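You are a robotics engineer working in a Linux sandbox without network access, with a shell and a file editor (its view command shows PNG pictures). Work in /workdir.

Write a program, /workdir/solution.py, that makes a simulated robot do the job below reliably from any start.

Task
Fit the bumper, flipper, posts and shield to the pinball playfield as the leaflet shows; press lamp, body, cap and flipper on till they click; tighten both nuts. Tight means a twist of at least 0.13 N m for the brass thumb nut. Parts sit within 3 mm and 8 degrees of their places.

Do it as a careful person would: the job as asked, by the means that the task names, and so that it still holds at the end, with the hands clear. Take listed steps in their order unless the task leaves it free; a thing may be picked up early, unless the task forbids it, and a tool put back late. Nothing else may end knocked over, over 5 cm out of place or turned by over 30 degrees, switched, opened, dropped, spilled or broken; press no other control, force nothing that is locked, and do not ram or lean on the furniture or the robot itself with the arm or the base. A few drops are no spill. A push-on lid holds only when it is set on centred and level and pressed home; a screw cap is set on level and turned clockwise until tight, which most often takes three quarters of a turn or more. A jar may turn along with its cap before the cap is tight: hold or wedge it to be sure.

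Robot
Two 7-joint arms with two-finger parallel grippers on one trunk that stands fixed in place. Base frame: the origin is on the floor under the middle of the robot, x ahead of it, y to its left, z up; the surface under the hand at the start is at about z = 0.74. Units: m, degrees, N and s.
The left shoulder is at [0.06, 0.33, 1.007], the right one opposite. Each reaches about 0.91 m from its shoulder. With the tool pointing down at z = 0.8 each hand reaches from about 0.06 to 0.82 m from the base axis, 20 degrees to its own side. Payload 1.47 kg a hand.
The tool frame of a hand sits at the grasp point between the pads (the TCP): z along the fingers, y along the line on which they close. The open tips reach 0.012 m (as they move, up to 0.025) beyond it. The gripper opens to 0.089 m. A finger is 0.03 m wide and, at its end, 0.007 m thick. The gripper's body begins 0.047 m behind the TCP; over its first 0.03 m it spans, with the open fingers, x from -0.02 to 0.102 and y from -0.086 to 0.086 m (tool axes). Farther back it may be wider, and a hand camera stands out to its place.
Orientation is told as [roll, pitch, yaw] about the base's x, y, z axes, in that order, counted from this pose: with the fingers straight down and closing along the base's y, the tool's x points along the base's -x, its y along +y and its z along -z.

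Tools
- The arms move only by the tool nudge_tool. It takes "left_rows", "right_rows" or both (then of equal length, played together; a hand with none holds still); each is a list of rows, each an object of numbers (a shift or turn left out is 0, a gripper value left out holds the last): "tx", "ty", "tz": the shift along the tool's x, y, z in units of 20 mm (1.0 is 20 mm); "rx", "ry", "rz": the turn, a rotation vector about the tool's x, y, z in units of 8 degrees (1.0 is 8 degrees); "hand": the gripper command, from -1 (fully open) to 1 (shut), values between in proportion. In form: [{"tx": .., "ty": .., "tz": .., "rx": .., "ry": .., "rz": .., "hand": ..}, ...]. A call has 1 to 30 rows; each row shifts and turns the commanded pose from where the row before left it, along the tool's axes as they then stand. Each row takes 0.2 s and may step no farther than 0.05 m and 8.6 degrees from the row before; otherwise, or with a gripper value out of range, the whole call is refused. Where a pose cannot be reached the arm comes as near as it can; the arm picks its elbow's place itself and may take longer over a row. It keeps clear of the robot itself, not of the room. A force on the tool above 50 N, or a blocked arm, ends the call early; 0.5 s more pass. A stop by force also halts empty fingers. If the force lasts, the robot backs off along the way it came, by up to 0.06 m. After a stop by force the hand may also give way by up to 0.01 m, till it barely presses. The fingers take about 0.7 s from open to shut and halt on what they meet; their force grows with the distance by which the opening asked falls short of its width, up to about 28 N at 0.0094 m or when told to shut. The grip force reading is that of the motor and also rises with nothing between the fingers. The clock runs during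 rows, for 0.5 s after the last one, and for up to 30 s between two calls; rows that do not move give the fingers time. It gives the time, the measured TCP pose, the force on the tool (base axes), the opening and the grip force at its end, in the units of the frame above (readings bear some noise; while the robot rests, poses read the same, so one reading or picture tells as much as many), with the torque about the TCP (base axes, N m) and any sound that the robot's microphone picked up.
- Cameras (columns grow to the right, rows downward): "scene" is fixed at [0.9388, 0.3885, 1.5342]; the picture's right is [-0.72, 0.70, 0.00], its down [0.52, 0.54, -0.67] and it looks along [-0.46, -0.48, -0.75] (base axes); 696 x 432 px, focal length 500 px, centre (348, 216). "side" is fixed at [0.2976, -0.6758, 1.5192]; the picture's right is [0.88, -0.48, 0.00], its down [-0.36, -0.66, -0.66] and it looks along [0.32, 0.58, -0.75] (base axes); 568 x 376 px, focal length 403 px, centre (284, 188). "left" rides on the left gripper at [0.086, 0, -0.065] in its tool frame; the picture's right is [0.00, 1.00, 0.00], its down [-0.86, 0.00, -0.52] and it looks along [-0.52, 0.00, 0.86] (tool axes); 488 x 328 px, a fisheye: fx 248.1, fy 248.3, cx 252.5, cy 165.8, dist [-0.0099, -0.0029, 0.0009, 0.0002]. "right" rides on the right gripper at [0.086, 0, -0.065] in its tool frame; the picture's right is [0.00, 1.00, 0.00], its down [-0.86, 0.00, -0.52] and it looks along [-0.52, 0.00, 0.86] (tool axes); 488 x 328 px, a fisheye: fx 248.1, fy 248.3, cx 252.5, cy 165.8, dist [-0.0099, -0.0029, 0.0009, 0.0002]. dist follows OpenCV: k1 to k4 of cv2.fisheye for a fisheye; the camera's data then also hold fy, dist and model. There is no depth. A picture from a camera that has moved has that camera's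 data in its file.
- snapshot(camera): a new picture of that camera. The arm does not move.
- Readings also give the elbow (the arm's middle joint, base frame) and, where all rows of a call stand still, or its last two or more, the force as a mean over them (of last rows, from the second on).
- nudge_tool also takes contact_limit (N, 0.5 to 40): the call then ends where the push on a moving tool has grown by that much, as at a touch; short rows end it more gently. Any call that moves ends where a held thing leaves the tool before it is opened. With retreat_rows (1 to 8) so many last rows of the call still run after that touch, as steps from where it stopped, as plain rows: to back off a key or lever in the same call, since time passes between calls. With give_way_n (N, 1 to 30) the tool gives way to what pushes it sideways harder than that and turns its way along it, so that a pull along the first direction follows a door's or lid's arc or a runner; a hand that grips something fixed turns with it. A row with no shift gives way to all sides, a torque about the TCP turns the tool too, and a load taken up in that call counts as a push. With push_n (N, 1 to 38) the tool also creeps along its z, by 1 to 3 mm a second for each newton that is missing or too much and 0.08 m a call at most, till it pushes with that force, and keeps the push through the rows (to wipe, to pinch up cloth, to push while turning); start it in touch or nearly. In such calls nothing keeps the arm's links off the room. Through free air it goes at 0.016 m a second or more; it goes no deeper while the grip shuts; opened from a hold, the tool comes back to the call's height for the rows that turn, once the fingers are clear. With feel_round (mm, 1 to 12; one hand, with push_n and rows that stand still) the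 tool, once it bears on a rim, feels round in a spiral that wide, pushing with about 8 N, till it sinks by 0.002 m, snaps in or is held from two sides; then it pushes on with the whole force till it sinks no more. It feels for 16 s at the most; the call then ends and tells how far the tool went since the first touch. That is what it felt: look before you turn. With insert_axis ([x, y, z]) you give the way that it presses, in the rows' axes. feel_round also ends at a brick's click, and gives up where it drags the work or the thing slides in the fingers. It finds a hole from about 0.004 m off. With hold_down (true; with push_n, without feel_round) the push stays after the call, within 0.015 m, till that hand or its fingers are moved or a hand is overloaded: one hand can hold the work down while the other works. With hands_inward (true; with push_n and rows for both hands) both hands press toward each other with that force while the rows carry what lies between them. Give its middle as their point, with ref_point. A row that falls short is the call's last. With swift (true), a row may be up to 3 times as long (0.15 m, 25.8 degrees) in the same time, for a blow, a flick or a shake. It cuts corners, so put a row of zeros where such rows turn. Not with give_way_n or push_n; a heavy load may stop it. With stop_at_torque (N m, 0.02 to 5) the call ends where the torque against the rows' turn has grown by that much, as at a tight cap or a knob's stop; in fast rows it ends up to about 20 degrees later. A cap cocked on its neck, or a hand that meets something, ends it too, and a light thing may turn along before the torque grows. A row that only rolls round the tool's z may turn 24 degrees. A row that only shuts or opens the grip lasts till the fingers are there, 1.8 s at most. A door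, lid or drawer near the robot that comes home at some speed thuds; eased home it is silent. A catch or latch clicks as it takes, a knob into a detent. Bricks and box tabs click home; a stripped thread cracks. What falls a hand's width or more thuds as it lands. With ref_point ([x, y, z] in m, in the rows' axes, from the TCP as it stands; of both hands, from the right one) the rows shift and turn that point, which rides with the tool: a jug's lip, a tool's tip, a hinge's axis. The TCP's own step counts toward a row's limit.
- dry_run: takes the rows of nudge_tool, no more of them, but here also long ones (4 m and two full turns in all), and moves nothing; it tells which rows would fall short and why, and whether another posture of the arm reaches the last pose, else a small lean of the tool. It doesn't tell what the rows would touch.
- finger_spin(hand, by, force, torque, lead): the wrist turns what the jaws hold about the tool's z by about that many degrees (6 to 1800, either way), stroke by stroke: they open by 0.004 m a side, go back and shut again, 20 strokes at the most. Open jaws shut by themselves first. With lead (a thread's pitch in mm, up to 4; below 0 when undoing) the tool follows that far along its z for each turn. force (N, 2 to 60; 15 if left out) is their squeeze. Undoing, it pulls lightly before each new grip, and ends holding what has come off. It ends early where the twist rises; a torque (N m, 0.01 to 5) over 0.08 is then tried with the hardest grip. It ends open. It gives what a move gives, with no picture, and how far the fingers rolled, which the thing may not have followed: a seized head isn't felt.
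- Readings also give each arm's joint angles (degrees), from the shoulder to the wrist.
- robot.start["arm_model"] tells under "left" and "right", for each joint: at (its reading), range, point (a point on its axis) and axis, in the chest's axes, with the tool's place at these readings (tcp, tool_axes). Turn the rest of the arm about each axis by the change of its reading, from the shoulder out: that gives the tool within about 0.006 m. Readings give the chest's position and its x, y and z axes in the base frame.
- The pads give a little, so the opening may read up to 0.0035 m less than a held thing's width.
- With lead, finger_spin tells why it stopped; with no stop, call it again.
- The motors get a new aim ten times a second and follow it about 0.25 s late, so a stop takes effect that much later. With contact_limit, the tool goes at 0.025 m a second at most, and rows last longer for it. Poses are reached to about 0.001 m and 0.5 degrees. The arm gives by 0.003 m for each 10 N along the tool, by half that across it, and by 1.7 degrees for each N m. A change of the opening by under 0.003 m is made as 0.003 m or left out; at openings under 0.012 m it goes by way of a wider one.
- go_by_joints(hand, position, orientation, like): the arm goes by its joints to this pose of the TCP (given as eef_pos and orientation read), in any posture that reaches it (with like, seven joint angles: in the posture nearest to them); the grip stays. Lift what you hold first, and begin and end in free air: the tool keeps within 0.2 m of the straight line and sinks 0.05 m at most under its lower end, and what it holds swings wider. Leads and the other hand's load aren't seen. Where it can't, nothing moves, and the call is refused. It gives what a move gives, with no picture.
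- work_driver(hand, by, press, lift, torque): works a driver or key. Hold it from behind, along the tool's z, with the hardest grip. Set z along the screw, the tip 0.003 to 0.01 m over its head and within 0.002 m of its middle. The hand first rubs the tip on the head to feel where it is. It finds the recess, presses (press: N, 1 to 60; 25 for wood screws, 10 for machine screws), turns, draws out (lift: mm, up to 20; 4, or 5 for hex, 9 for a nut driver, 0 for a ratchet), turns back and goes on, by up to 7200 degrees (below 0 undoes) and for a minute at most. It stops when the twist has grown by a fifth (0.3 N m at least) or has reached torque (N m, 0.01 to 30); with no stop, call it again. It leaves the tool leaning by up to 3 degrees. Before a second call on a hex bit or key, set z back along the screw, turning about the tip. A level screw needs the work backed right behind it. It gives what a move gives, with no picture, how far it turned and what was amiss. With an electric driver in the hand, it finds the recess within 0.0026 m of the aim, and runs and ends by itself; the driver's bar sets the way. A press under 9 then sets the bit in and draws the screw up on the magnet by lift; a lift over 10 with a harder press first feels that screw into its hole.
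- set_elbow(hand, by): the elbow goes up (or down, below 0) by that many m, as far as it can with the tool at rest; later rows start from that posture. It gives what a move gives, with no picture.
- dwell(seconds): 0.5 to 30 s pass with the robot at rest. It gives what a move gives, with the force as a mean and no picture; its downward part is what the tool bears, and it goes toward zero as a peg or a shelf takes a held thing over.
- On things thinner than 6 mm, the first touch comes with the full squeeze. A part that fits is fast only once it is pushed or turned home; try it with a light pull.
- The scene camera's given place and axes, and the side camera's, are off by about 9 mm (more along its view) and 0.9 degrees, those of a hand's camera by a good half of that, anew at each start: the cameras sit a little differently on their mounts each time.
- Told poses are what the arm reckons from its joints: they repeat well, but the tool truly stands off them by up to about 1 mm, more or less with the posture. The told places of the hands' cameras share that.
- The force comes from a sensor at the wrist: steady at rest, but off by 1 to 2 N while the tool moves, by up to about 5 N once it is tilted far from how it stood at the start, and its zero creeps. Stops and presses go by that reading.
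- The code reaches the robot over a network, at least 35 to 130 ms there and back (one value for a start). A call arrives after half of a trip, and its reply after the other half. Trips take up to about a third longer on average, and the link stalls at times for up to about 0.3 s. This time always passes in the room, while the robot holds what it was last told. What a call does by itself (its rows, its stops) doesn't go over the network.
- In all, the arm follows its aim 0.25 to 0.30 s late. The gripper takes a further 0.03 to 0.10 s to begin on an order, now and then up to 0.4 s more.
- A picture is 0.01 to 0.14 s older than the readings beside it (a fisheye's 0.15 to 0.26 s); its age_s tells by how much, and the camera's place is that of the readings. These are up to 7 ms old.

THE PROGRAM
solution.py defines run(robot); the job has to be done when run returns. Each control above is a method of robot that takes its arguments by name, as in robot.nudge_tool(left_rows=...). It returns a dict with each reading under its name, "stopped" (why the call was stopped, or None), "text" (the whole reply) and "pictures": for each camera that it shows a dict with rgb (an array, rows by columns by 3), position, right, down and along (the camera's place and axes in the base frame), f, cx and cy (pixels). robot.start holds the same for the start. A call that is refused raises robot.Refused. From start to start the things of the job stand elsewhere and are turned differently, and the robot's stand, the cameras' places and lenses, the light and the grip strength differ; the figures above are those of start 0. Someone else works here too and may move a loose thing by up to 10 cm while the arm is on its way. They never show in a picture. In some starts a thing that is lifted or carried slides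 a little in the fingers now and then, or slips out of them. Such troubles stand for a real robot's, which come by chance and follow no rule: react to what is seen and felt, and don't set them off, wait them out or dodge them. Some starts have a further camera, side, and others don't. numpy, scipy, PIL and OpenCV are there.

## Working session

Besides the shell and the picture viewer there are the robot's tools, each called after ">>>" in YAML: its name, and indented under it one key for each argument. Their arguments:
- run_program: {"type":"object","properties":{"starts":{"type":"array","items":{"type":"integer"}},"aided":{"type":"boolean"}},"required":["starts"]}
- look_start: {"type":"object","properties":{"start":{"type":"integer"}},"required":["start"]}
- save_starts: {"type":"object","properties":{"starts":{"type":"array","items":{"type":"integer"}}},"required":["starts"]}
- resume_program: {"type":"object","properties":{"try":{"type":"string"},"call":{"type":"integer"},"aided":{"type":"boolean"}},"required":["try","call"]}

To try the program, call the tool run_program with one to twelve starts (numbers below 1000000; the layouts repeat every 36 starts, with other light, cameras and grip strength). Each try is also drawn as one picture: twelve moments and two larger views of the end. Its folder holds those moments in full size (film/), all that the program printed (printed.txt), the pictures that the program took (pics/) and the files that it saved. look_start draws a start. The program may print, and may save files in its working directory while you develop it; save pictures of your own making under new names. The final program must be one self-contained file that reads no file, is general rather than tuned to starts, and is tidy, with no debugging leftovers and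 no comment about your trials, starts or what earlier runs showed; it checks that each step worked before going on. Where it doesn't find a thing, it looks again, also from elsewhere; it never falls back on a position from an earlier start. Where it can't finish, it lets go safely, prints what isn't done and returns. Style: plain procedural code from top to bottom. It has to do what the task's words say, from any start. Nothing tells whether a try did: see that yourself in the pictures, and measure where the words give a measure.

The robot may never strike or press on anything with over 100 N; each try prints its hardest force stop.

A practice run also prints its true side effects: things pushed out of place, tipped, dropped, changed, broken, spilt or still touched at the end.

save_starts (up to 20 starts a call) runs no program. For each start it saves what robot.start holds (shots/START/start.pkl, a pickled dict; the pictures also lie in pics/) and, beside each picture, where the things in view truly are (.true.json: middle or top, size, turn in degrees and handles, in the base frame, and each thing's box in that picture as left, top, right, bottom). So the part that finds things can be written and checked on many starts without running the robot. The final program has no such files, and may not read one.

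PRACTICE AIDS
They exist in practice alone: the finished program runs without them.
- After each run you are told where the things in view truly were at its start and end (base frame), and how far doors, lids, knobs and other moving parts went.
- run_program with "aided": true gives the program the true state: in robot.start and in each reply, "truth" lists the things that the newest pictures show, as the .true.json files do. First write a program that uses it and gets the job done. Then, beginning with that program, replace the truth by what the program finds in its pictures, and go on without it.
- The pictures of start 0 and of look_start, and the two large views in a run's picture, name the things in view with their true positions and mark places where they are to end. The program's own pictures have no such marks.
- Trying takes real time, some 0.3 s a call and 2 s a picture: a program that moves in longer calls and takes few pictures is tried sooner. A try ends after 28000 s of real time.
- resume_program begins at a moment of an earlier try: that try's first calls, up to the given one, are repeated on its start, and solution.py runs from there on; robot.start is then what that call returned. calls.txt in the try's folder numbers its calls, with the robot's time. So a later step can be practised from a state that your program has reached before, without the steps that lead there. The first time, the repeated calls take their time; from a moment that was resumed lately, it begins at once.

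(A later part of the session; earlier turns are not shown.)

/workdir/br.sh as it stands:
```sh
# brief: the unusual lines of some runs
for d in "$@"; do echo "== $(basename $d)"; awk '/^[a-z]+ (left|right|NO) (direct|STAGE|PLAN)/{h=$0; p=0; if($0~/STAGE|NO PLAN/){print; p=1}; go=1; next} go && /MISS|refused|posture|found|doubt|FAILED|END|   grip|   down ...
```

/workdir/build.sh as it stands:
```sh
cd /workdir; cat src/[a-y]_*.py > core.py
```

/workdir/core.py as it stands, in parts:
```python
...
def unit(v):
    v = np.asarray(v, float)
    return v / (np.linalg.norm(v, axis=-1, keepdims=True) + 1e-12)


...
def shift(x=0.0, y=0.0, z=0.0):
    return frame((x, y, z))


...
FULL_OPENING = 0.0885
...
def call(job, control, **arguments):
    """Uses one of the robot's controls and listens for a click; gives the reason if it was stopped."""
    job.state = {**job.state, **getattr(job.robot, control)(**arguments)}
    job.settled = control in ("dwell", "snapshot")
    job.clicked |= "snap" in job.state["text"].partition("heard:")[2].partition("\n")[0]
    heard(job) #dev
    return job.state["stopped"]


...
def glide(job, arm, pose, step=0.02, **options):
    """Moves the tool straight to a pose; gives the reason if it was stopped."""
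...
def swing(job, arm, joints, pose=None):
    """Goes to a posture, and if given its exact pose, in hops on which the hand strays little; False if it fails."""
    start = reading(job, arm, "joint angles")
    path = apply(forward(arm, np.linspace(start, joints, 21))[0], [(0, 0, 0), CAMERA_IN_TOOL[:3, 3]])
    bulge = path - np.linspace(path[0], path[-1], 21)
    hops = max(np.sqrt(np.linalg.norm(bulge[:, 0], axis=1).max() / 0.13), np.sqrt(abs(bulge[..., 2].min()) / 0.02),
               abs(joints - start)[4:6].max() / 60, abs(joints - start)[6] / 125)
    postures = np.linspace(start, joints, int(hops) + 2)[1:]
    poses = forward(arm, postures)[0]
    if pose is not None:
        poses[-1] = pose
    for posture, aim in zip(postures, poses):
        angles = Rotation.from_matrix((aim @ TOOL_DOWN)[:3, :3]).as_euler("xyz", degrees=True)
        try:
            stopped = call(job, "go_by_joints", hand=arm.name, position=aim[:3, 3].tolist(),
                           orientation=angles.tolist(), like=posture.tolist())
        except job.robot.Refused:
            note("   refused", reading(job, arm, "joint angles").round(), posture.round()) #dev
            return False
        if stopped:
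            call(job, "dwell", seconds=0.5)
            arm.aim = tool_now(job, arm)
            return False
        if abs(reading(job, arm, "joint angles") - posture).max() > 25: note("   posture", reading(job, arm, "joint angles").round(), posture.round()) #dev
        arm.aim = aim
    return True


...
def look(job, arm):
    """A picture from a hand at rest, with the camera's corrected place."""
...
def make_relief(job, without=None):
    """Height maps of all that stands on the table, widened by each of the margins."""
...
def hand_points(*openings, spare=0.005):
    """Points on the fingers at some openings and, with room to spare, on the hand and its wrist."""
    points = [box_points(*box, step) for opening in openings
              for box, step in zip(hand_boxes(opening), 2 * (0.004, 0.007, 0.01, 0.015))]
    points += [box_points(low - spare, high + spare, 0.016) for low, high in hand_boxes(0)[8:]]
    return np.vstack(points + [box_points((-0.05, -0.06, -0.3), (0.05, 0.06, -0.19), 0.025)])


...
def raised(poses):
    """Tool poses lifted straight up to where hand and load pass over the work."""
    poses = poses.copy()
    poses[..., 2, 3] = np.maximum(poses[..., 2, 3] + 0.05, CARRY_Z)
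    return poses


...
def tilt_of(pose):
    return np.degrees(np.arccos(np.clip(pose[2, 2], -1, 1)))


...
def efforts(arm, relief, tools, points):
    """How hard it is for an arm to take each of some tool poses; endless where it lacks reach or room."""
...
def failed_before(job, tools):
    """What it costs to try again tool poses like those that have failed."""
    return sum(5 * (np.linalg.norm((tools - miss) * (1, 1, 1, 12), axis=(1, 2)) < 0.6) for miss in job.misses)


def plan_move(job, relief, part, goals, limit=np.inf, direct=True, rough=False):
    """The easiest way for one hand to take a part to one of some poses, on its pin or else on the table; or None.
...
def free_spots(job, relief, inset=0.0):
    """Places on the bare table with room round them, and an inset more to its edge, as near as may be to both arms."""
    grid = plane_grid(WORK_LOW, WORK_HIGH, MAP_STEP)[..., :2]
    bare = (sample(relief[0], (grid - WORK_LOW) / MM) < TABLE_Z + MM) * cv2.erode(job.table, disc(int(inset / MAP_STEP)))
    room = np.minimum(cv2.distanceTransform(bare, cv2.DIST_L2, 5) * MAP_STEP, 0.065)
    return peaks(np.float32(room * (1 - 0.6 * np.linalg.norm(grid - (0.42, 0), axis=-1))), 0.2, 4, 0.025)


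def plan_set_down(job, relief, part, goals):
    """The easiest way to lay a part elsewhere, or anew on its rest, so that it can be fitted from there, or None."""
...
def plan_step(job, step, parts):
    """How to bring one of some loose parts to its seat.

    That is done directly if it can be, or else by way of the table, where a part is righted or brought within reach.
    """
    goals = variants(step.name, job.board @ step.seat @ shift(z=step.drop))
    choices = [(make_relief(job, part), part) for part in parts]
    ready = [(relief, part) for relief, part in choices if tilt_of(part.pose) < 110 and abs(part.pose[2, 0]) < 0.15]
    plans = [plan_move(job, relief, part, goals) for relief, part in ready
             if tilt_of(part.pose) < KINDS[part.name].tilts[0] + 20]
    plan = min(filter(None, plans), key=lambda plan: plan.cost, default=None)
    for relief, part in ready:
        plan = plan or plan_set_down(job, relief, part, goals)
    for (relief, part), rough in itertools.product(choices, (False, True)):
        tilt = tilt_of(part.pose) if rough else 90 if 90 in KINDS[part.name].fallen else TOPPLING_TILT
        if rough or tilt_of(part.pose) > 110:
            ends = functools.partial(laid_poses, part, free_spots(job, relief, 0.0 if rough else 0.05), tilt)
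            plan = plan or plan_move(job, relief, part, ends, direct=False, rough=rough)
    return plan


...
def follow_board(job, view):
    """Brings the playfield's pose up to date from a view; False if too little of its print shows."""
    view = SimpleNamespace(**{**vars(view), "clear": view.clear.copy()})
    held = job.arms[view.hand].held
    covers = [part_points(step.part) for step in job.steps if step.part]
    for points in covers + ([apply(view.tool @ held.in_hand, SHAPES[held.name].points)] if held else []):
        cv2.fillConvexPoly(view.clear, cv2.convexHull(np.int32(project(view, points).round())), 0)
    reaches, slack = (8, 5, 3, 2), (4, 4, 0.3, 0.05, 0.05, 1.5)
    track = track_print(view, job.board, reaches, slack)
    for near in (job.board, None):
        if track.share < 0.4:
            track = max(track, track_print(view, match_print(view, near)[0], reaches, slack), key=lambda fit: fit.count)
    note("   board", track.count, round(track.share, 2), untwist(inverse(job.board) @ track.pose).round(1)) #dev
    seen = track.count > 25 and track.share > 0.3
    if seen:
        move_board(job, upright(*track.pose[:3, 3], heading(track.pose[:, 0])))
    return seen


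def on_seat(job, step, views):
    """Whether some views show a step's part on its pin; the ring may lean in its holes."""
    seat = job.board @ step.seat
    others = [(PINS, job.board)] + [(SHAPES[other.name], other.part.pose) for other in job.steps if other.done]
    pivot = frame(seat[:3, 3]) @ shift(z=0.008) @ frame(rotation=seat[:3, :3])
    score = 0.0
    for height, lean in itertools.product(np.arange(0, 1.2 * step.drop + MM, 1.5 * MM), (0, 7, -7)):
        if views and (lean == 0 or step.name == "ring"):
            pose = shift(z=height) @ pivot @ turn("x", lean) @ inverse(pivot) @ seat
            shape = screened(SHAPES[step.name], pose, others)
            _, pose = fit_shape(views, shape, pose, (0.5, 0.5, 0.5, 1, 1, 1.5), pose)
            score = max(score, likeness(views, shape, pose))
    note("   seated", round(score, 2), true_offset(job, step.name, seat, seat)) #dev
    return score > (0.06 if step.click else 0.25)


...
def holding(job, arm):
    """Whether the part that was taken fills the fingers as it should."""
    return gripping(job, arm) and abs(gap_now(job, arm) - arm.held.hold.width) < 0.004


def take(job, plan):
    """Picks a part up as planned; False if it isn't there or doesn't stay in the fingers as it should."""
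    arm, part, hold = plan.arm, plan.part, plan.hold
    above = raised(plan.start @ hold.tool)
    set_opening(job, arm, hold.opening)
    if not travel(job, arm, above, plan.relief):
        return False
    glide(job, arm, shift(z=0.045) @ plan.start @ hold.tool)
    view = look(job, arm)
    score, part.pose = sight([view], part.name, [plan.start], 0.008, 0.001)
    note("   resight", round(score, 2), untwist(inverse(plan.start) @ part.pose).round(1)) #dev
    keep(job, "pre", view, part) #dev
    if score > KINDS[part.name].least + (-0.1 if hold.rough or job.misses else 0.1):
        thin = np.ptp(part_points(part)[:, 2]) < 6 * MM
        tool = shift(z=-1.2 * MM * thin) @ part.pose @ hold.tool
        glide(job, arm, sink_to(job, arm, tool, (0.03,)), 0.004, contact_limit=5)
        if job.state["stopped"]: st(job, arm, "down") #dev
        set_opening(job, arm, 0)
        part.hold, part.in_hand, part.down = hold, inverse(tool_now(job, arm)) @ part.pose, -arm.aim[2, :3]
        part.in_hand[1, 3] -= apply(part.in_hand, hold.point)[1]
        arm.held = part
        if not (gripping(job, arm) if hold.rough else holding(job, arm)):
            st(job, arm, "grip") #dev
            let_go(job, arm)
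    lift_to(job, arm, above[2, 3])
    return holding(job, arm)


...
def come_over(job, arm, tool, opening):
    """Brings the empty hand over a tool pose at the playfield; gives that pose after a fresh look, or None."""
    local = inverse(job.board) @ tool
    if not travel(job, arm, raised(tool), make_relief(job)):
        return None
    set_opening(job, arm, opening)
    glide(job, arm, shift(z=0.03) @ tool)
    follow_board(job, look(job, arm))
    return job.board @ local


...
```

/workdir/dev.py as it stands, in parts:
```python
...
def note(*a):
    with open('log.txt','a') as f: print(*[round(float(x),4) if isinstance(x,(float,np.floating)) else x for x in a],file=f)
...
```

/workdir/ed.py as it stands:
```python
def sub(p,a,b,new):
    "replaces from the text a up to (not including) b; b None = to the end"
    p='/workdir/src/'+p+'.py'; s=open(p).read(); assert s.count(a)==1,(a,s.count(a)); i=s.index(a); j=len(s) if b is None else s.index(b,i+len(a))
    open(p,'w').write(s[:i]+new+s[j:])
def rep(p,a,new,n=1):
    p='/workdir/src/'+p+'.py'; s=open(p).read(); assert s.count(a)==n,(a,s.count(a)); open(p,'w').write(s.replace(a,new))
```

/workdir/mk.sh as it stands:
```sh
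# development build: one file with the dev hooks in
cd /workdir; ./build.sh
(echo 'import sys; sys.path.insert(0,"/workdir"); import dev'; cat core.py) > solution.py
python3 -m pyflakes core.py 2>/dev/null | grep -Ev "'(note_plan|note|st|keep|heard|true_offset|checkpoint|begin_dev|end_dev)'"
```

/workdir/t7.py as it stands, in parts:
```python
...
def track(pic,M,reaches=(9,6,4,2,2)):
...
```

View /workdir/v/m.png

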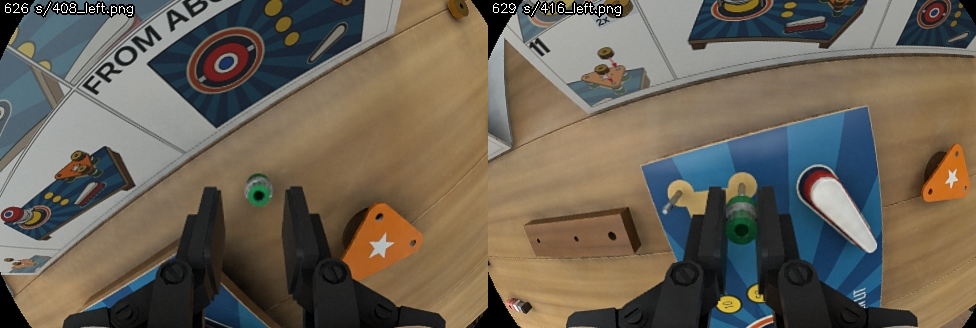

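```bash
cd /workdir && cat > e6.py <<'E'
from ed import *
rep('i_look','''    seen = track.count > 25 and track.share > 0.3
''','''    jumped = np.linalg.norm((track.pose - job.board)[:2, 3]) > 0.015
    seen = track.count > 25 and track.share > (0.5 if jumped else 0.3)
''')
rep('i_look','def on_seat(','''def look_over_board(job, arm):
    """A view from a hand that hovers over the playfield, whose pose it brings up to date; None if that isn't seen.

    Where the fingers hide the print, the hand draws back for a look at it.
    """
    hover, view = arm.aim, look(job, arm)
    if follow_board(job, view):
        return view
    ahead = unit(hover[:2, 0] + hover[:2, 2])
    tools = np.array([shift(*-back * ahead) @ raised(hover) for back in (0, 0.05, 0.1, 0.14)])
    usable = np.isfinite(efforts(arm, make_relief(job), tools, hand_points(FULL_OPENING)))
    glide(job, arm, tools[0])
    glide(job, arm, tools[np.flatnonzero(usable).max(initial=0)])
    seen = follow_board(job, look(job, arm))
    for pose in (tools[0], hover)[:1 + seen]:
        glide(job, arm, pose)
    return look(job, arm) if seen else None


def on_seat(''')
sub('j_hand','''        view = look(job, arm)
        seen = follow_board(job, view)''','''            return False
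        score = see_in''','''        view = look_over_board(job, arm)
        if not view or not holding(job, arm):
''')
rep('j_hand','''    glide(job, arm, shift(z=0.03) @ tool)
    follow_board(job, look(job, arm))
''','''    glide(job, arm, shift(z=0.03) @ tool)
    look_over_board(job, arm)
''')
rep('h_plan','''    for relief, part in ready:
        plan = plan or plan_set_down(job, relief, part, goals)
''','''    for relief, part in ready:
        if not plan or failed_before(job, plan.goal[None] @ plan.hold.tool) > 5:
            plan = plan_set_down(job, relief, part, goals) or plan
''')
rep('h_plan','''    That is done directly if it can be, or else by way of the table, where a part is righted or brought within reach.
''','''    That is done directly if it can be and hasn't failed twice in that way, or else by way of the table,
    where a part is righted or brought within reach.
''')
E
python3 e6.py; sh mk.sh; for s in 48 49 50 53 58; do echo == $s; grep -B3 -E "MISS|FAILED|thud|refused" runs/024_start$s/log.txt | sed -E "s/ +/ /g; s/\[ /[/g; s/ \]/]/g" | cut -c1-100; done; sed -n '/n 468/,$p' runs/024_start69/log.txt | sed -n '4,12p' | cut -c1-100
```

```text
== 48
spring left direct c3.9 w21/35 az-30 t-0 > az-27 t-0 tilt 0>0 t 134.7 n 79
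 resight 0.75 [-0.3 -0.4 -0. 0. -0. -0.]
 grip [-41.2 -139.6 -34.3] F [-0.5 0.4 0.7] op 0.0 []
 MISS False 0.0
== 49
== 50
== 53
lamp left STAGE c7.1 w13/27 az107 t-28 > az-90 t-29 tilt 90>90 t 247.7 n 147
 resight 0.67 [-0.1 -0. -0.2 0. 2.1 -0.]
 grip [261.7 -155.7 -27.6] F [0.1 0.5 0.1] op 0.0 []
 MISS False 0.0
== 58
   found shield 0.62 [ 0.559 -0.091  0.743] 0 true [-0.9  1.4 -0.8] tilt 0
shield left direct c4.5 w68/82 az61 t20 > az-3 t20 tilt 0>0 t 815.9 n 495
   resight 0.82 [ 0.3  0.2  0.1 -0.1  0.   0. ]
   grip [ 186.3 -128.2  -34.3] F [-0.9  0.7 11.2] op 0.0 []
   !! 505 ['stopped in row 3 (left hand): the held thing left the tool; the commanded pose is now th
   MISS False 0.0
   found shield 0.67 [ 0.583 -0.108  0.743] 0 true [-0.6  1.1 -0.9] tilt 0
shield right direct c4.4 w56/70 az108 t20 > az53 t20 tilt 0>0 t 862.0 n 513
   resight 0.75 [-0.9  1.3 -0.  -0.   0.   0. ]
```

```bash
cd /workdir && cat > e7.py <<'E'
from ed import *
sub('b_arm','''    """Uses one of the robot's controls''','''    job.settled =''','''    """Uses one of the robot's controls and listens for a click; gives the reason if it was stopped or refused."""
    try:
        job.state = {**job.state, **getattr(job.robot, control)(**arguments)}
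    except job.robot.Refused as refusal:
        note("   refused", control, str(refusal)[:150]) #dev
        return f"refused: {refusal}"
''')
sub('b_arm','''        try:
            stopped = call(job, "go_by_joints"''','''            call(job, "dwell", seconds=0.5)
            arm.aim''','''        if call(job, "go_by_joints", hand=arm.name, position=aim[:3, 3].tolist(), orientation=angles.tolist(),
                like=posture.tolist()):
''')
sub('h_plan','''        if rough or tilt_of(part.pose) > 110:''','''            plan = plan or plan_move(job, relief, part, ends''','''        spots = free_spots(job, relief, 0.0 if rough else 0.05)
        if spots and (rough or tilt_of(part.pose) > 110):
            ends = functools.partial(laid_poses, part, spots, tilt)
''')
E
python3 e7.py; cat > fin.sh <<'E'
cd /workdir; ./build.sh; grep -v '#dev$' core.py > solution.py; python3 -m pyflakes solution.py; wc -l solution.py; awk 'length>122{print FILENAME": "FNR": "length}' solution.py
E
sh fin.sh; sed -n 1,24p solution.py; cat src/d_calib.py; sed -n 1,50p src/c_board.py; python3 - <<'E'
import re
s=open('/workdir/solution.py').read()
for n in re.findall(r'^def (\w+)',s,re.M)+re.findall(r'^([A-Z_]+)\b',s,re.M):
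    if len(re.findall(r'\b'+n+r'\b',s))<2: print('unused',n)
E
```

```text
2062 solution.py
solution.py: 624: 123
solution.py: 1253: 126
solution.py: 1296: 124
solution.py: 1316: 123
"""Assemble the pinball playfield piece as its leaflet shows.

Lengths are in metres and angles in degrees unless a name says otherwise.
Poses are 4 x 4 matrices in the base frame.
"""
import functools
import itertools
from types import SimpleNamespace

import cv2
import numpy as np
from scipy.ndimage import gaussian_filter1d, maximum_filter1d
from scipy.optimize import least_squares
from scipy.spatial import KDTree
from scipy.spatial.transform import Rotation

MM = 0.001
HANDS = ("left", "right")
TABLE_Z = 0.74
UP = np.array([0.0, 0.0, 1.0])


# ---------------------------------------------------------------- geometry



# ---------------------------------------------------------------- calibrating the hand cameras

def locate_print(view, near):
    """The playfield's pose in a view whose camera may be a centimetre or two off."""
    rough, _ = match_print(view, near)
    return track_print(view, rough, (10, 7, 4, 2.5, 2), (15, 15, 15, 2, 2, 4))


def fit_mount(views, tracks):
    """The camera's true place on its hand and the playfield's pose, from several views of the print."""
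    first = tracks[0].pose
    guess = upright(*first[:2, 3], TABLE_Z + BOARD_TOP, heading(first[:, 0]))
    sway = np.array([0.25, 0.25, 0.25, 0.04, 0.04, 0.04])

    def costs(x):
        board = guess @ twist(x[6:12])
        terms = [x[:12] / (10, 10, 15, 1, 1, 1, 50, 50, 0.3, 0.15, 0.15, 10), x[12:] / np.tile(sway, len(views))]
        for i, (view, track) in enumerate(zip(views, tracks)):
            to_camera = inverse(view.told @ twist(x[:6])) @ board @ twist(x[12 + 6 * i:18 + 6 * i])
            misses = ((to_pixels(view, apply(to_camera, track.points)) - track.pixels) * track.across).sum(1)
            terms.append(misses / 0.6)
        return np.concatenate(terms)

    x = least_squares(costs, np.zeros(12 + 6 * len(views)), method="lm", max_nfev=600).x
    return twist(x[:6]), guess @ twist(x[6:12])


# ---------------------------------------------------------------- the playfield

BOARD_TOP = 0.034
BOARD_HALF = np.array([0.135, 0.085])
PRINT_SCALE = np.array([0.9926, 0.9885]) * MM
BUMPER_MM = (-72, 20)
DOTS_MM = ((0, 58), (6, 28), (12, -2))
STUDS_MM = ((58, 58), (102, 18), (108, 62))
SHAFT_MM, FLIPPER_TIP_MM = (88, -34), (37.8, -63)
WORK_LOW, WORK_HIGH = np.array([0.15, -0.7]), np.array([1.1, 1.1])
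PATCH_HALF = 0.6


def draw_print(step):
    """The playfield's print with a margin of table round it, as a coarse template."""
    fine = 0.001
    half = np.round((BOARD_HALF + 0.012) / step) * step
    x, y = np.moveaxis(plane_grid(-half + fine / 2, half, fine)[..., :2] / PRINT_SCALE, -1, 0)
    light = np.degrees(np.arctan2(y - BUMPER_MM[1], x - BUMPER_MM[0])) % 22.5 < 11.25
    image = np.where(light[..., None], (70, 135, 175), (60, 95, 140)).astype(np.float32)
    discs = [(BUMPER_MM, 48, (215, 210, 195)), (BUMPER_MM, 45, (205, 105, 75)),
             (BUMPER_MM, 39, (215, 210, 195)), (BUMPER_MM, 37, (60, 75, 100))]
    discs += [(dot, 10.5, (220, 195, 85)) for dot in DOTS_MM]
    discs += [(stud, 10, (190, 170, 120)) for stud in STUDS_MM]
    discs.append((np.mean(STUDS_MM, 0), 17, (190, 170, 120)))
    for inset, colour in ((0.8, (215, 210, 195)), (-0.8, (50, 65, 95))):
        for share in np.linspace(0, 1, 20):
            centre = np.add(np.multiply(SHAFT_MM, 1 - share), np.multiply(FLIPPER_TIP_MM, share))
            discs.append((centre, 15 - 5.7 * share + inset, colour))
    discs.append((SHAFT_MM, 8, (190, 190, 190)))
    for centre, radius, colour in discs:
        image[np.hypot(x - centre[0], y - centre[1]) < radius] = colour
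    image[(abs(x + 75) < 48) & (abs(y + 60) < 6)] = (125, 150, 170)
    image[(abs(x) > 135) | (abs(y) > 85)] = (165, 130, 90)
    return cv2.resize(image, None, fx=fine / step, fy=fine / step, interpolation=cv2.INTER_AREA)


def pattern(image, shown, width):
    """Local contrast of an image, freed from glare and brightness."""
    weight = shown.astype(np.float32)

    def smooth(values, sigma):
        total = cv2.GaussianBlur(values * weight[..., None], (0, 0), sigma).reshape(values.shape)
        return total / (cv2.GaussianBlur(weight, (0, 0), sigma)[..., None] + 1e-3)

    detail = smooth(image, 0.8) - smooth(image, width)
    energy = smooth((detail ** 2).mean(-1, keepdims=True), 1.5 * width)
    return (detail / np.sqrt(energy + 30) * weight[..., None]).astype(np.float32)
unused block
python3.13: No module named pyflakes
```

```bash
cd /workdir && ls && cat fin.sh && wc -l src/*.py solution.py && awk 'length>120{print FILENAME": "FNR": "length}' solution.py && grep -n "block(" solution.py
```

```text
__pycache__
br.sh
build.sh
cam.py
core.py
dev.py
e1.py
e2.py
e3.py
e4.py
e5.py
e6.py
e7.py
ed.py
exp1.py
fin.sh
kin.py
last.sh
lg.sh
lib0.py
mk.sh
mont.py
pics
runs
sec.sh
shots
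show.py
solution.py
src
src_v1
start0
stats.py
t1.py
t10.py
t11.py
t12.py
t13.py
t14.py
t15.py
t16.py
t17.py
t18.py
t19.py
t2.py
t20.py
t21.py
t22.py
t23.py
t24.py
t25.py
t26.py
t27.py
t28.py
t29.py
t3.py
t30.py
t31.py
t32.py
t33.py
t34.py
t35.py
t36.py
t37.py
t38.py
t39.py
t4.py
t40.py
t41.py
t42.py
t43.py
t44.py
t45.py
t46.py
t47.py
t48.py
t49.py
t5.py
t50.py
t51.py
t52.py
t53.py
t54.py
t55.py
t56.py
t57.py
t58.py
t59.py
t6.py
t60.py
t7.py
t8.py
t9.py
tr.py
v
vw.py
cd /workdir; ./build.sh; grep -v '#dev$' core.py > solution.py; python3 -m pyflakes solution.py; wc -l solution.py; awk 'length>122{print FILENAME": "FNR": "length}' solution.py
   157 src/a_base.py
   202 src/b_arm.py
   155 src/c_board.py
    27 src/d_calib.py
   206 src/e_shapes.py
   367 src/f_find.py
   117 src/g_room.py
   268 src/h_plan.py
   174 src/i_look.py
   343 src/j_hand.py
    83 src/k_run.py
  2062 solution.py
  4161 total
solution.py: 624: 123
solution.py: 691: 121
solution.py: 767: 121
solution.py: 806: 122
solution.py: 888: 121
solution.py: 890: 121
solution.py: 1216: 121
solution.py: 1253: 126
solution.py: 1286: 121
solution.py: 1296: 124
solution.py: 1316: 123
solution.py: 1397: 121
solution.py: 1532: 121
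solution.py: 1566: 121
solution.py: 1931: 122
solution.py: 2049: 121
815:def block(pose, half, radius=0.0):
```

```bash
cd /workdir && sed -n 1,540p solution.py
```

```text
"""Assemble the pinball playfield piece as its leaflet shows.

Lengths are in metres and angles in degrees unless a name says otherwise.
Poses are 4 x 4 matrices in the base frame.
"""
import functools
import itertools
from types import SimpleNamespace

import cv2
import numpy as np
from scipy.ndimage import gaussian_filter1d, maximum_filter1d
from scipy.optimize import least_squares
from scipy.spatial import KDTree
from scipy.spatial.transform import Rotation

MM = 0.001
HANDS = ("left", "right")
TABLE_Z = 0.74
UP = np.array([0.0, 0.0, 1.0])


# ---------------------------------------------------------------- geometry

def unit(v):
    v = np.asarray(v, float)
    return v / (np.linalg.norm(v, axis=-1, keepdims=True) + 1e-12)


def frame(position=(0, 0, 0), rotation=np.eye(3)):
    pose = np.eye(4)
    pose[:3, :3] = rotation
    pose[:3, 3] = position
    return pose


def shift(x=0.0, y=0.0, z=0.0):
    return frame((x, y, z))


def turn(axis, degrees):
    return frame(rotation=Rotation.from_euler(axis, degrees, degrees=True).as_matrix())


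def twist(x):
    """The pose given by a shift in millimetres and a rotation vector in degrees."""
    return frame(np.asarray(x[:3]) * MM, Rotation.from_rotvec(np.radians(x[3:6])).as_matrix())


def untwist(pose):
    return np.r_[pose[:3, 3] / MM, np.degrees(Rotation.from_matrix(pose[:3, :3]).as_rotvec())]


def inverse(pose):
    return frame(-pose[:3, 3] @ pose[:3, :3], pose[:3, :3].T)


def apply(pose, points):
    """Carries points by one pose, or by each of a stack of poses."""
    return np.asarray(points) @ np.swapaxes(pose[..., :3, :3], -1, -2) + (
        pose[:3, 3] if pose.ndim == 2 else pose[:, None, :3, 3])


def heading(v):
    return np.degrees(np.arctan2(v[1], v[0]))


def wrap(degrees):
    return (degrees + 180) % 360 - 180


def upright(x, y, z, yaw=0.0):
    return shift(x, y, z) @ turn("z", yaw)


def arc(centre, radius, count, start=0.0, end=360.0):
    """Points on a circular arc in the plane and their outward normals."""
    angles = np.radians(start + (end - start) * (np.arange(count) + 0.5) / count)
    normals = np.c_[np.cos(angles), np.sin(angles)]
    return np.asarray(centre) + radius * normals, normals


def rounded_outline(centres, radii, step):
    """Points and normals round the hull of circles that are listed anticlockwise."""
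    centres = np.array(centres, float)
    count = len(centres)
    sides = []
    for i in range(count):
        span = centres[(i + 1) % count] - centres[i]
        taper = (radii[i] - radii[(i + 1) % count]) / np.linalg.norm(span)
        sides.append(heading(span) - np.degrees(np.arccos(taper)))
    pieces = []
    for i in range(count):
        sweep = (sides[i] - sides[i - 1]) % 360
        pieces.append(arc(centres[i], radii[i], int(np.radians(sweep) * radii[i] / step) + 1,
                          sides[i - 1], sides[i - 1] + sweep))
        normal = np.array([np.cos(np.radians(sides[i])), np.sin(np.radians(sides[i]))])
        first = centres[i] + radii[i] * normal
        last = centres[(i + 1) % count] + radii[(i + 1) % count] * normal
        points = np.linspace(first, last, int(np.linalg.norm(last - first) / step) + 2)
        pieces.append((points, np.tile(normal, (len(points), 1))))
    return np.vstack([p for p, _ in pieces]), np.vstack([n for _, n in pieces])


def lifted(points, z=0.0):
    return np.c_[points, np.full(len(points), z)]


# ---------------------------------------------------------------- cameras

def make_view(picture):
    axes = np.array([picture["right"], picture["down"], picture["along"]]).T
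    told = frame(picture["position"], Rotation.from_matrix(axes).as_matrix())
    return SimpleNamespace(
        rgb=np.asarray(picture["rgb"], np.float32), told=told, pose=told,
        focus=np.array([picture["f"], picture.get("fy", picture["f"])]),
        centre=np.array([picture["cx"], picture["cy"]]), dist=picture.get("dist"),
        clear=np.ones(picture["rgb"].shape[:2], np.float32), grain=None, paints={}, hand=None)


def to_pixels(view, local):
    """Pixels of points that are given in the camera's own frame."""
    if view.dist is None:
        scale = 1 / np.maximum(local[..., 2], 1e-3)
    else:
        radius = np.hypot(local[..., 0], local[..., 1]) + 1e-12
        angle = np.arctan2(radius, local[..., 2])
        square = np.minimum(angle * angle, 2.0)
        k = view.dist
        scale = angle * (1 + square * (k[0] + square * (k[1] + square * (k[2] + square * k[3])))) / radius
    return view.centre + view.focus * local[..., :2] * scale[..., None]


def project(view, points):
    return to_pixels(view, (np.asarray(points) - view.pose[:3, 3]) @ view.pose[:3, :3])


def sample(image, pixels):
    """Bilinear values of an image at pixels of any array shape; zero outside it."""
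    flat = np.ascontiguousarray(pixels, np.float32).reshape(-1, 2)
    padded = np.zeros(((len(flat) // 512 + 1) * 512, 2), np.float32)
    padded[:len(flat)] = flat
    values = cv2.remap(image, padded.reshape(-1, 512, 2), None, cv2.INTER_LINEAR)
    return values.reshape(len(padded), -1)[:len(flat)].reshape(pixels.shape[:-1] + image.shape[2:])


def plane_grid(low, high, step, z=0.0):
    """Points of a level grid; rows run along y and columns along x."""
    x, y = np.meshgrid(np.arange(low[0], high[0], step), np.arange(low[1], high[1], step))
    return np.stack([x, y, np.full_like(x, z)], -1)


def flatten(view, grid, blur=0.0):
    """The picture laid onto a grid of points, and where it shows the grid."""
    pixels = project(view, grid)
    rgb = cv2.GaussianBlur(view.rgb, (0, 0), blur) if blur else view.rgb
    return sample(rgb, pixels), sample(view.clear, pixels) > 0.9


# ---------------------------------------------------------------- kinematics

TOOL_DOWN = np.diag([-1.0, 1.0, -1.0, 1.0])
CAMERA_IN_TOOL = shift(0.0864, 0, -0.064) @ turn("y", -31.1) @ turn("z", 90)
FULL_OPENING = 0.0885


def make_arm(start, hand):
    model = {key: np.array(value, float) for key, value in start["arm_model"][hand].items()}
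    chest = np.array(start["chest position"])
    return SimpleNamespace(
        name=hand, side=1 if hand == "left" else -1, at=model["at"], limits=model["range"],
        points=model["point"] + chest, axes=unit(model["axis"]), shoulder=model["point"][0] + chest,
        home=frame(model["tcp"] + chest, Rotation.from_matrix(model["tool_axes"].T).as_matrix()),
        mount=np.eye(4), aim=None, held=None)


def forward(arm, joints):
    """Tool poses, joint places and joint axes for a stack of joint angles."""
    angles = np.radians(joints - arm.at)[..., None, None]
    cross = np.cross(np.eye(3), arm.axes[:, None])
    links = np.zeros((len(joints), 7, 4, 4))
    links[..., :3, :3] = np.sin(angles) * cross + (1 - np.cos(angles)) * (cross @ cross)
    links[..., :3, 3:] = -links[..., :3, :3] @ arm.points[..., None]
    carried = np.stack(list(itertools.accumulate(np.swapaxes(links + np.eye(4), 0, 1), np.matmul)), 1)
    places = carried[..., :3, :3] @ arm.points[..., None] + carried[..., :3, 3:]
    return carried[:, 6] @ arm.home, places[..., 0], (carried[..., :3, :3] @ arm.axes[..., None])[..., 0]


def solve_joints(arm, poses, seed=None):
    """Elbow-up joint angles for a stack of tool poses, and which poses they reach."""
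    if seed is None:
        wrist = poses[:, :3, 3] - 0.25 * poses[:, :3, 2] - arm.shoulder
        joints = np.tile([0.0, 15, 0, 115, 0, 70, 0], (len(poses), 1))
        joints[:, 0] = -arm.side * heading(wrist.T)
        rest = np.swapaxes(forward(arm, joints)[0], 1, 2)[:, :3, :3] @ poses[:, :3, :3]
        joints[:, 6] = -arm.side * heading((rest[:, 0, 0] + rest[:, 1, 1], rest[:, 1, 0] - rest[:, 0, 1]))
    else:
        joints = np.array(np.broadcast_to(seed, (len(poses), 7)), float)
    freedom = np.array([1, 1, 0.5, 1, 1, 1, 1])
    for _ in range(25):
        tool, places, axes = forward(arm, joints)
        spin = Rotation.from_matrix(poses[:, :3, :3] @ np.swapaxes(tool[:, :3, :3], 1, 2)).as_rotvec()
        error = np.c_[poses[:, :3, 3] - tool[:, :3, 3], 0.2 * spin]
        if abs(error).max() < 1e-5:
            break
        rates = np.concatenate([np.cross(axes, tool[:, None, :3, 3] - places), 0.2 * axes], 2) * freedom[:, None]
        pull = np.linalg.solve(np.swapaxes(rates, 1, 2) @ rates + 1e-4 * np.eye(6), error[..., None])
        step = np.degrees((rates @ pull)[..., 0] * freedom)
        joints += step * np.minimum(1, 20 / (abs(step).max(1, keepdims=True) + 1e-9))
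        if seed is None:
            joints[:, 6] = wrap(joints[:, 6])
        joints = np.clip(joints, arm.limits[:, 0] + 3, arm.limits[:, 1] - 3)
    return joints, np.linalg.norm(error, axis=1) < 0.0005


def tool_pose(position, azimuth, tilt=0.0, spin=0.0):
    """A hand with its camera toward the azimuth, its fingers swung that way by tilt, then rolled by spin."""
    return upright(*position, azimuth) @ turn("y", -tilt) @ turn("x", 180) @ turn("z", spin)


def tip_reach(opening):
    """How far the fingertips stand beyond the tool point at an opening."""
    return np.interp(opening / MM, (0, 15, 30, 45, 60, 75, 89), (24.4, 25.1, 24.8, 23.4, 20.9, 17.2, 12)) * MM


def hand_boxes(opening):
    """The hand as boxes (low corner, high corner) in the tool frame; the first eight are its fingers."""
    pad, tip = opening / 2 / MM, tip_reach(opening) / MM
    finger = np.array([[(-15, pad, tip - 7), (15, pad + 7, tip)],
                       [(-15, pad, tip - 40), (15, pad + 14, tip - 7)],
                       [(-15, pad + 2, tip - 55), (15, pad + 24, tip - 40)],
                       [(-12, pad + 2, -80), (12, min(pad + 47, 86), tip - 54)]])
    body = [[(-30, -54, -190), (38, 54, -45)], [(-56, -17, -120), (-30, 17, -82)], [(38, -15, -125), (106, 15, -55)]]
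    return np.sort(np.concatenate([finger, finger * (1, -1, 1), body]), 1) * MM


def box_points(low, high, step):
    """Points all over the faces of a box."""
    lines = [np.linspace(a, b, int((b - a) / step) + 2) for a, b in zip(low, high)]
    points = np.stack(np.meshgrid(*lines), -1).reshape(-1, 3)
    return points[((points == low) | (points == high)).any(1)]


# ---------------------------------------------------------------- moving

def reading(job, arm, name):
    return np.array(job.state[f"{arm.name}_{name}"], float)


def gap_now(job, arm):
    return float(reading(job, arm, "opening"))


def gripping(job, arm):
    """Whether the part that was taken is still between the fingers."""
    return arm.held is not None and gap_now(job, arm) > 0.0015


def tool_now(job, arm):
    return shift(*reading(job, arm, "eef_pos")) @ turn("xyz", reading(job, arm, "orientation")) @ TOOL_DOWN


def rows_between(start, end, step, turn_step=8.0):
    """Rows for nudge_tool along a straight line with an even turn."""
    change = untwist(inverse(start) @ end)
    count = int(max(np.linalg.norm(change[:3]) * MM / step, np.linalg.norm(change[3:]) / turn_step) - 1e-6) + 1
    rows = []
    for i in range(count):
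        ahead = change[:3] @ twist(change * i / count)[:3, :3]
        rows.append(dict(zip(("tx", "ty", "tz", "rx", "ry", "rz"),
                             map(float, np.r_[ahead / 20, change[3:] / 8] / count))))
    return rows


def call(job, control, **arguments):
    """Uses one of the robot's controls and listens for a click; gives the reason if it was stopped or refused."""
    try:
        job.state = {**job.state, **getattr(job.robot, control)(**arguments)}
    except job.robot.Refused as refusal:
        return f"refused: {refusal}"
    job.settled = control in ("dwell", "snapshot")
    job.clicked |= "snap" in job.state["text"].partition("heard:")[2].partition("\n")[0]
    return job.state["stopped"]


def nudge(job, arm, rows, **options):
    return call(job, "nudge_tool", **{f"{arm.name}_rows": rows}, **options)


def glide(job, arm, pose, step=0.02, **options):
    """Moves the tool straight to a pose; gives the reason if it was stopped."""
    rows = rows_between(arm.aim, pose, step)
    stopped = None
    while rows and not stopped:
        stopped = nudge(job, arm, rows[:30], **options)
        rows = rows[30:]
    arm.aim = tool_now(job, arm) if stopped else pose
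    return stopped


def swing(job, arm, joints, pose=None):
    """Goes to a posture, and if given its exact pose, in hops on which the hand strays little; False if it fails."""
    start = reading(job, arm, "joint angles")
    path = apply(forward(arm, np.linspace(start, joints, 21))[0], [(0, 0, 0), CAMERA_IN_TOOL[:3, 3]])
    bulge = path - np.linspace(path[0], path[-1], 21)
    hops = max(np.sqrt(np.linalg.norm(bulge[:, 0], axis=1).max() / 0.13), np.sqrt(abs(bulge[..., 2].min()) / 0.02),
               abs(joints - start)[4:6].max() / 60, abs(joints - start)[6] / 125)
    postures = np.linspace(start, joints, int(hops) + 2)[1:]
    poses = forward(arm, postures)[0]
    if pose is not None:
        poses[-1] = pose
    for posture, aim in zip(postures, poses):
        angles = Rotation.from_matrix((aim @ TOOL_DOWN)[:3, :3]).as_euler("xyz", degrees=True)
        if call(job, "go_by_joints", hand=arm.name, position=aim[:3, 3].tolist(), orientation=angles.tolist(),
                like=posture.tolist()):
            call(job, "dwell", seconds=0.5)
            arm.aim = tool_now(job, arm)
            return False
        arm.aim = aim
    return True


def home_in(job, arm, pose):
    """Makes up for what the tool, in free air, misses a pose by."""
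    for _ in range(2):
        if abs(untwist(inverse(pose) @ tool_now(job, arm))).max() > 0.5:
            glide(job, arm, pose @ inverse(tool_now(job, arm)) @ arm.aim)
    arm.aim = pose


def set_opening(job, arm, width):
    nudge(job, arm, [{"hand": float(np.clip(1 - 2 * (width + 0.0005) / 0.089, -1, 1))}])


def look(job, arm):
    """A picture from a hand at rest, with the camera's corrected place."""
    if not job.settled:
        call(job, "dwell", seconds=0.5)
    call(job, "snapshot", camera=arm.name)
    view = make_view(job.state["pictures"][arm.name])
    view.hand, view.tool, view.opening = arm.name, tool_now(job, arm), gap_now(job, arm)
    return mounted(view, arm.mount)


def mounted(view, mount, fingers=True):
    """Gives a hand's view its camera's true place and blanks the lens's rim and the hand itself."""
    view.pose = view.told @ mount
    covered = cv2.morphologyEx(np.uint8(view.rgb.max(-1) < 14), cv2.MORPH_OPEN, np.ones((9, 9)))
    covered[:, 80:-80] = 0
    covered = cv2.dilate(covered, np.ones((7, 7)))
    covered[302:] = 1
    for low, high in hand_boxes(view.opening)[:8 * fingers]:
        pixels = project(view, apply(view.tool, box_points(low, high, 0.02)))
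        cv2.fillConvexPoly(covered, cv2.convexHull(np.int32(pixels.round())), 1)
    view.clear, view.grain = np.float32(1 - covered), None
    return view


# ---------------------------------------------------------------- the playfield

BOARD_TOP = 0.034
BOARD_HALF = np.array([0.135, 0.085])
PRINT_SCALE = np.array([0.9926, 0.9885]) * MM
BUMPER_MM = (-72, 20)
DOTS_MM = ((0, 58), (6, 28), (12, -2))
STUDS_MM = ((58, 58), (102, 18), (108, 62))
SHAFT_MM, FLIPPER_TIP_MM = (88, -34), (37.8, -63)
WORK_LOW, WORK_HIGH = np.array([0.15, -0.7]), np.array([1.1, 1.1])
PATCH_HALF = 0.6


def draw_print(step):
    """The playfield's print with a margin of table round it, as a coarse template."""
    fine = 0.001
    half = np.round((BOARD_HALF + 0.012) / step) * step
    x, y = np.moveaxis(plane_grid(-half + fine / 2, half, fine)[..., :2] / PRINT_SCALE, -1, 0)
    light = np.degrees(np.arctan2(y - BUMPER_MM[1], x - BUMPER_MM[0])) % 22.5 < 11.25
    image = np.where(light[..., None], (70, 135, 175), (60, 95, 140)).astype(np.float32)
    discs = [(BUMPER_MM, 48, (215, 210, 195)), (BUMPER_MM, 45, (205, 105, 75)),
             (BUMPER_MM, 39, (215, 210, 195)), (BUMPER_MM, 37, (60, 75, 100))]
    discs += [(dot, 10.5, (220, 195, 85)) for dot in DOTS_MM]
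    discs += [(stud, 10, (190, 170, 120)) for stud in STUDS_MM]
    discs.append((np.mean(STUDS_MM, 0), 17, (190, 170, 120)))
    for inset, colour in ((0.8, (215, 210, 195)), (-0.8, (50, 65, 95))):
        for share in np.linspace(0, 1, 20):
            centre = np.add(np.multiply(SHAFT_MM, 1 - share), np.multiply(FLIPPER_TIP_MM, share))
            discs.append((centre, 15 - 5.7 * share + inset, colour))
    discs.append((SHAFT_MM, 8, (190, 190, 190)))
    for centre, radius, colour in discs:
        image[np.hypot(x - centre[0], y - centre[1]) < radius] = colour
    image[(abs(x + 75) < 48) & (abs(y + 60) < 6)] = (125, 150, 170)
    image[(abs(x) > 135) | (abs(y) > 85)] = (165, 130, 90)
    return cv2.resize(image, None, fx=fine / step, fy=fine / step, interpolation=cv2.INTER_AREA)


def pattern(image, shown, width):
    """Local contrast of an image, freed from glare and brightness."""
    weight = shown.astype(np.float32)

    def smooth(values, sigma):
        total = cv2.GaussianBlur(values * weight[..., None], (0, 0), sigma).reshape(values.shape)
        return total / (cv2.GaussianBlur(weight, (0, 0), sigma)[..., None] + 1e-3)

    detail = smooth(image, 0.8) - smooth(image, width)
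    energy = smooth((detail ** 2).mean(-1, keepdims=True), 1.5 * width)
    return (detail / np.sqrt(energy + 30) * weight[..., None]).astype(np.float32)


def match_print(view, near=None):
    """Searches a view for the playfield, anywhere or close to a pose; gives (pose, score)."""
    step = 0.004 if near is None else 0.002
    template = draw_print(step)
    template = pattern(template, np.ones(template.shape[:2], bool), 0.012 / step)
    z = TABLE_Z + BOARD_TOP
    if near is None:
        grid = plane_grid((0.25, -0.5), (1.0, 0.7), step, z)
        yaws = np.arange(0, 360, 6)
    else:
        grid = plane_grid(near[:2, 3] - 0.2, near[:2, 3] + 0.2, step, z)
        yaws = heading(near[:, 0]) + np.arange(-8, 8.1, 2)
    image = pattern(*flatten(view, grid, 0.6), 0.012 / step)
    size = int(0.33 / step) | 1
    best = (None, -1.0)
    for yaw in yaws:
        spin = turn("z", yaw)[:2, :2]
        offset = (size - 1) / 2 - spin @ (np.array(template.shape[1::-1]) - 1) / 2
        turned = cv2.warpAffine(template, np.c_[spin, offset], (size, size))
        scores = cv2.matchTemplate(image, turned, cv2.TM_CCORR) / (turned ** 2).sum()
        row, column = np.unravel_index(scores.argmax(), scores.shape)
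        if scores[row, column] > best[1]:
            best = (upright(*grid[row + size // 2, column + size // 2], yaw), scores[row, column])
    return best


def print_edges():
    """Points on the print's edges with their normals, colour steps and kinds."""
    groups = [(arc(BUMPER_MM, 36.85, 60), (1, 0.8, 0.6), "bold"),
              (arc(BUMPER_MM, 48, 72), (-1, -0.8, -0.5), "bold")]
    groups += [(arc(dot, 10.4, 20), (-1, -0.7, 0), "bold") for dot in DOTS_MM]
    for stud, (start, end) in zip(STUDS_MM, ((25, 295), (155, 415), (-80, 165))):
        groups.append((arc(stud, 10, 14, start, end), (-1, -0.7, 0), "bold"))
    groups.append((rounded_outline((SHAFT_MM, FLIPPER_TIP_MM), (14.9, 9.3), 3.5), (1, 1, 0.8), "line"))
    covers = [(dot, 15) for dot in DOTS_MM + STUDS_MM] + [((90, 45), 26)]
    covers += [(centre, 18) for centre in np.linspace(SHAFT_MM, FLIPPER_TIP_MM, 4)]
    for ray in range(32):
        along = turn("z", 11.25 * ray)[:2, :2]
        points = BUMPER_MM + np.arange(53, 230, 5)[:, None] * along[:, 0]
        keep = (abs(points) < (130, 80)).all(1) & ~((points[:, 0] < -20) & (abs(points[:, 1] + 60) < 12))
        for centre, radius in covers:
            keep &= np.linalg.norm(points - centre, axis=1) > radius
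        groups.append(((points[keep], np.tile(along[:, 1] * (-1) ** ray, (keep.sum(), 1))), (0.2, 1, 1), "ray"))
    corners = np.array([(135, 85), (-135, 85), (-135, -85), (135, -85)])
    groups.append((rounded_outline(corners, (0.1,) * 4, 9), (1, 0, -1), "rim"))
    counts = [len(points) for (points, _), _, _ in groups]
    return SimpleNamespace(
        points=lifted(np.vstack([points for (points, _), _, _ in groups]) * PRINT_SCALE),
        normals=lifted(np.vstack([normals for (_, normals), _, _ in groups])),
        steps=np.repeat(unit([step for _, step, _ in groups]), counts, 0),
        kinds=np.repeat([kind for _, _, kind in groups], counts))


PRINT = print_edges()


def find_print_edges(view, board, reach):
    """Looks for each edge of the print within reach pixels of where the pose puts it."""
    pixels = project(view, apply(board, PRINT.points))
    along = unit(project(view, apply(board, PRINT.points + 1e-4 * np.cross(UP, PRINT.normals))) - pixels)
    across = along[:, ::-1] * (-1, 1)
    offsets = np.arange(-reach - 3, reach + 3.01, 0.25)
    line = pixels[:, None] + offsets[:, None] * across[:, None]
    colours = sample(view.rgb, line[:, :, None] + np.arange(-1.5, 2)[:, None] * along[:, None, None]).mean(2)
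    profile = np.einsum("nsc,nc->ns", colours, PRINT.steps)
    response = 4 * gaussian_filter1d(profile, 3, order=1)
    thin = PRINT.kinds == "line"
    response[thin] = -16 * gaussian_filter1d(profile[thin] - profile[thin].mean(1, keepdims=True), 4, order=2)
    response = response[:, 12:-12]
    peak = response[:, 1:-1].argmax(1) + 1
    before, top, after = (response[np.arange(len(peak)), peak + i] for i in (-1, 0, 1))
    shown = sample(view.clear, line).min(1) > 0.9
    found = shown & (top >= before) & (top >= after) & (top > 1.0)
    offset = offsets[12:][peak] + 0.125 * (before - after) / np.minimum(before - 2 * top + after, -1e-6)
    return pixels + offset[:, None] * across, across, found, shown


def track_print(view, board, reaches=(5, 3, 2), slack=(4, 4, 2, 0.3, 0.3, 1.5)):
    """Refines the playfield's pose in one view; slack tells how far off it may be."""
    x = np.zeros(6)
    for reach in reaches:
        pixels, across, found, shown = find_print_edges(view, board @ twist(x), reach)
        used = PRINT.kinds != ("ray" if reach > 5 else "rim")
        found &= used
        points, pixels, across = PRINT.points[found], pixels[found], across[found]

        def misses(x):
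            return ((project(view, apply(board @ twist(x), points)) - pixels) * across).sum(1)

        def costs(x):
            return np.r_[soften(misses(x) * 6 / reach), x / slack]

        if found.sum() < 40:
            return SimpleNamespace(pose=board, count=0, share=0.0)
        x = least_squares(costs, x, method="lm", max_nfev=70).x
    good = abs(misses(x)) < 0.5
    return SimpleNamespace(pose=board @ twist(x), points=points[good], pixels=pixels[good], across=across[good],
                           count=good.sum(), share=good.sum() / (shown & used).sum())


def soften(misses):
    """Residuals whose squares grow only slowly for outliers."""
    return np.sign(misses) * np.sqrt(np.log1p(misses ** 2))


# ---------------------------------------------------------------- calibrating the hand cameras

def locate_print(view, near):
    """The playfield's pose in a view whose camera may be a centimetre or two off."""
    rough, _ = match_print(view, near)
    return track_print(view, rough, (10, 7, 4, 2.5, 2), (15, 15, 15, 2, 2, 4))


def fit_mount(views, tracks):
    """The camera's true place on its hand and the playfield's pose, from several views of the print."""
    first = tracks[0].pose
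    guess = upright(*first[:2, 3], TABLE_Z + BOARD_TOP, heading(first[:, 0]))
    sway = np.array([0.25, 0.25, 0.25, 0.04, 0.04, 0.04])

    def costs(x):
        board = guess @ twist(x[6:12])
        terms = [x[:12] / (10, 10, 15, 1, 1, 1, 50, 50, 0.3, 0.15, 0.15, 10), x[12:] / np.tile(sway, len(views))]
        for i, (view, track) in enumerate(zip(views, tracks)):
            to_camera = inverse(view.told @ twist(x[:6])) @ board @ twist(x[12 + 6 * i:18 + 6 * i])
            misses = ((to_pixels(view, apply(to_camera, track.points)) - track.pixels) * track.across).sum(1)
            terms.append(misses / 0.6)
        return np.concatenate(terms)

    x = least_squares(costs, np.zeros(12 + 6 * len(views)), method="lm", max_nfev=600).x
    return twist(x[:6]), guess @ twist(x[6:12])
```

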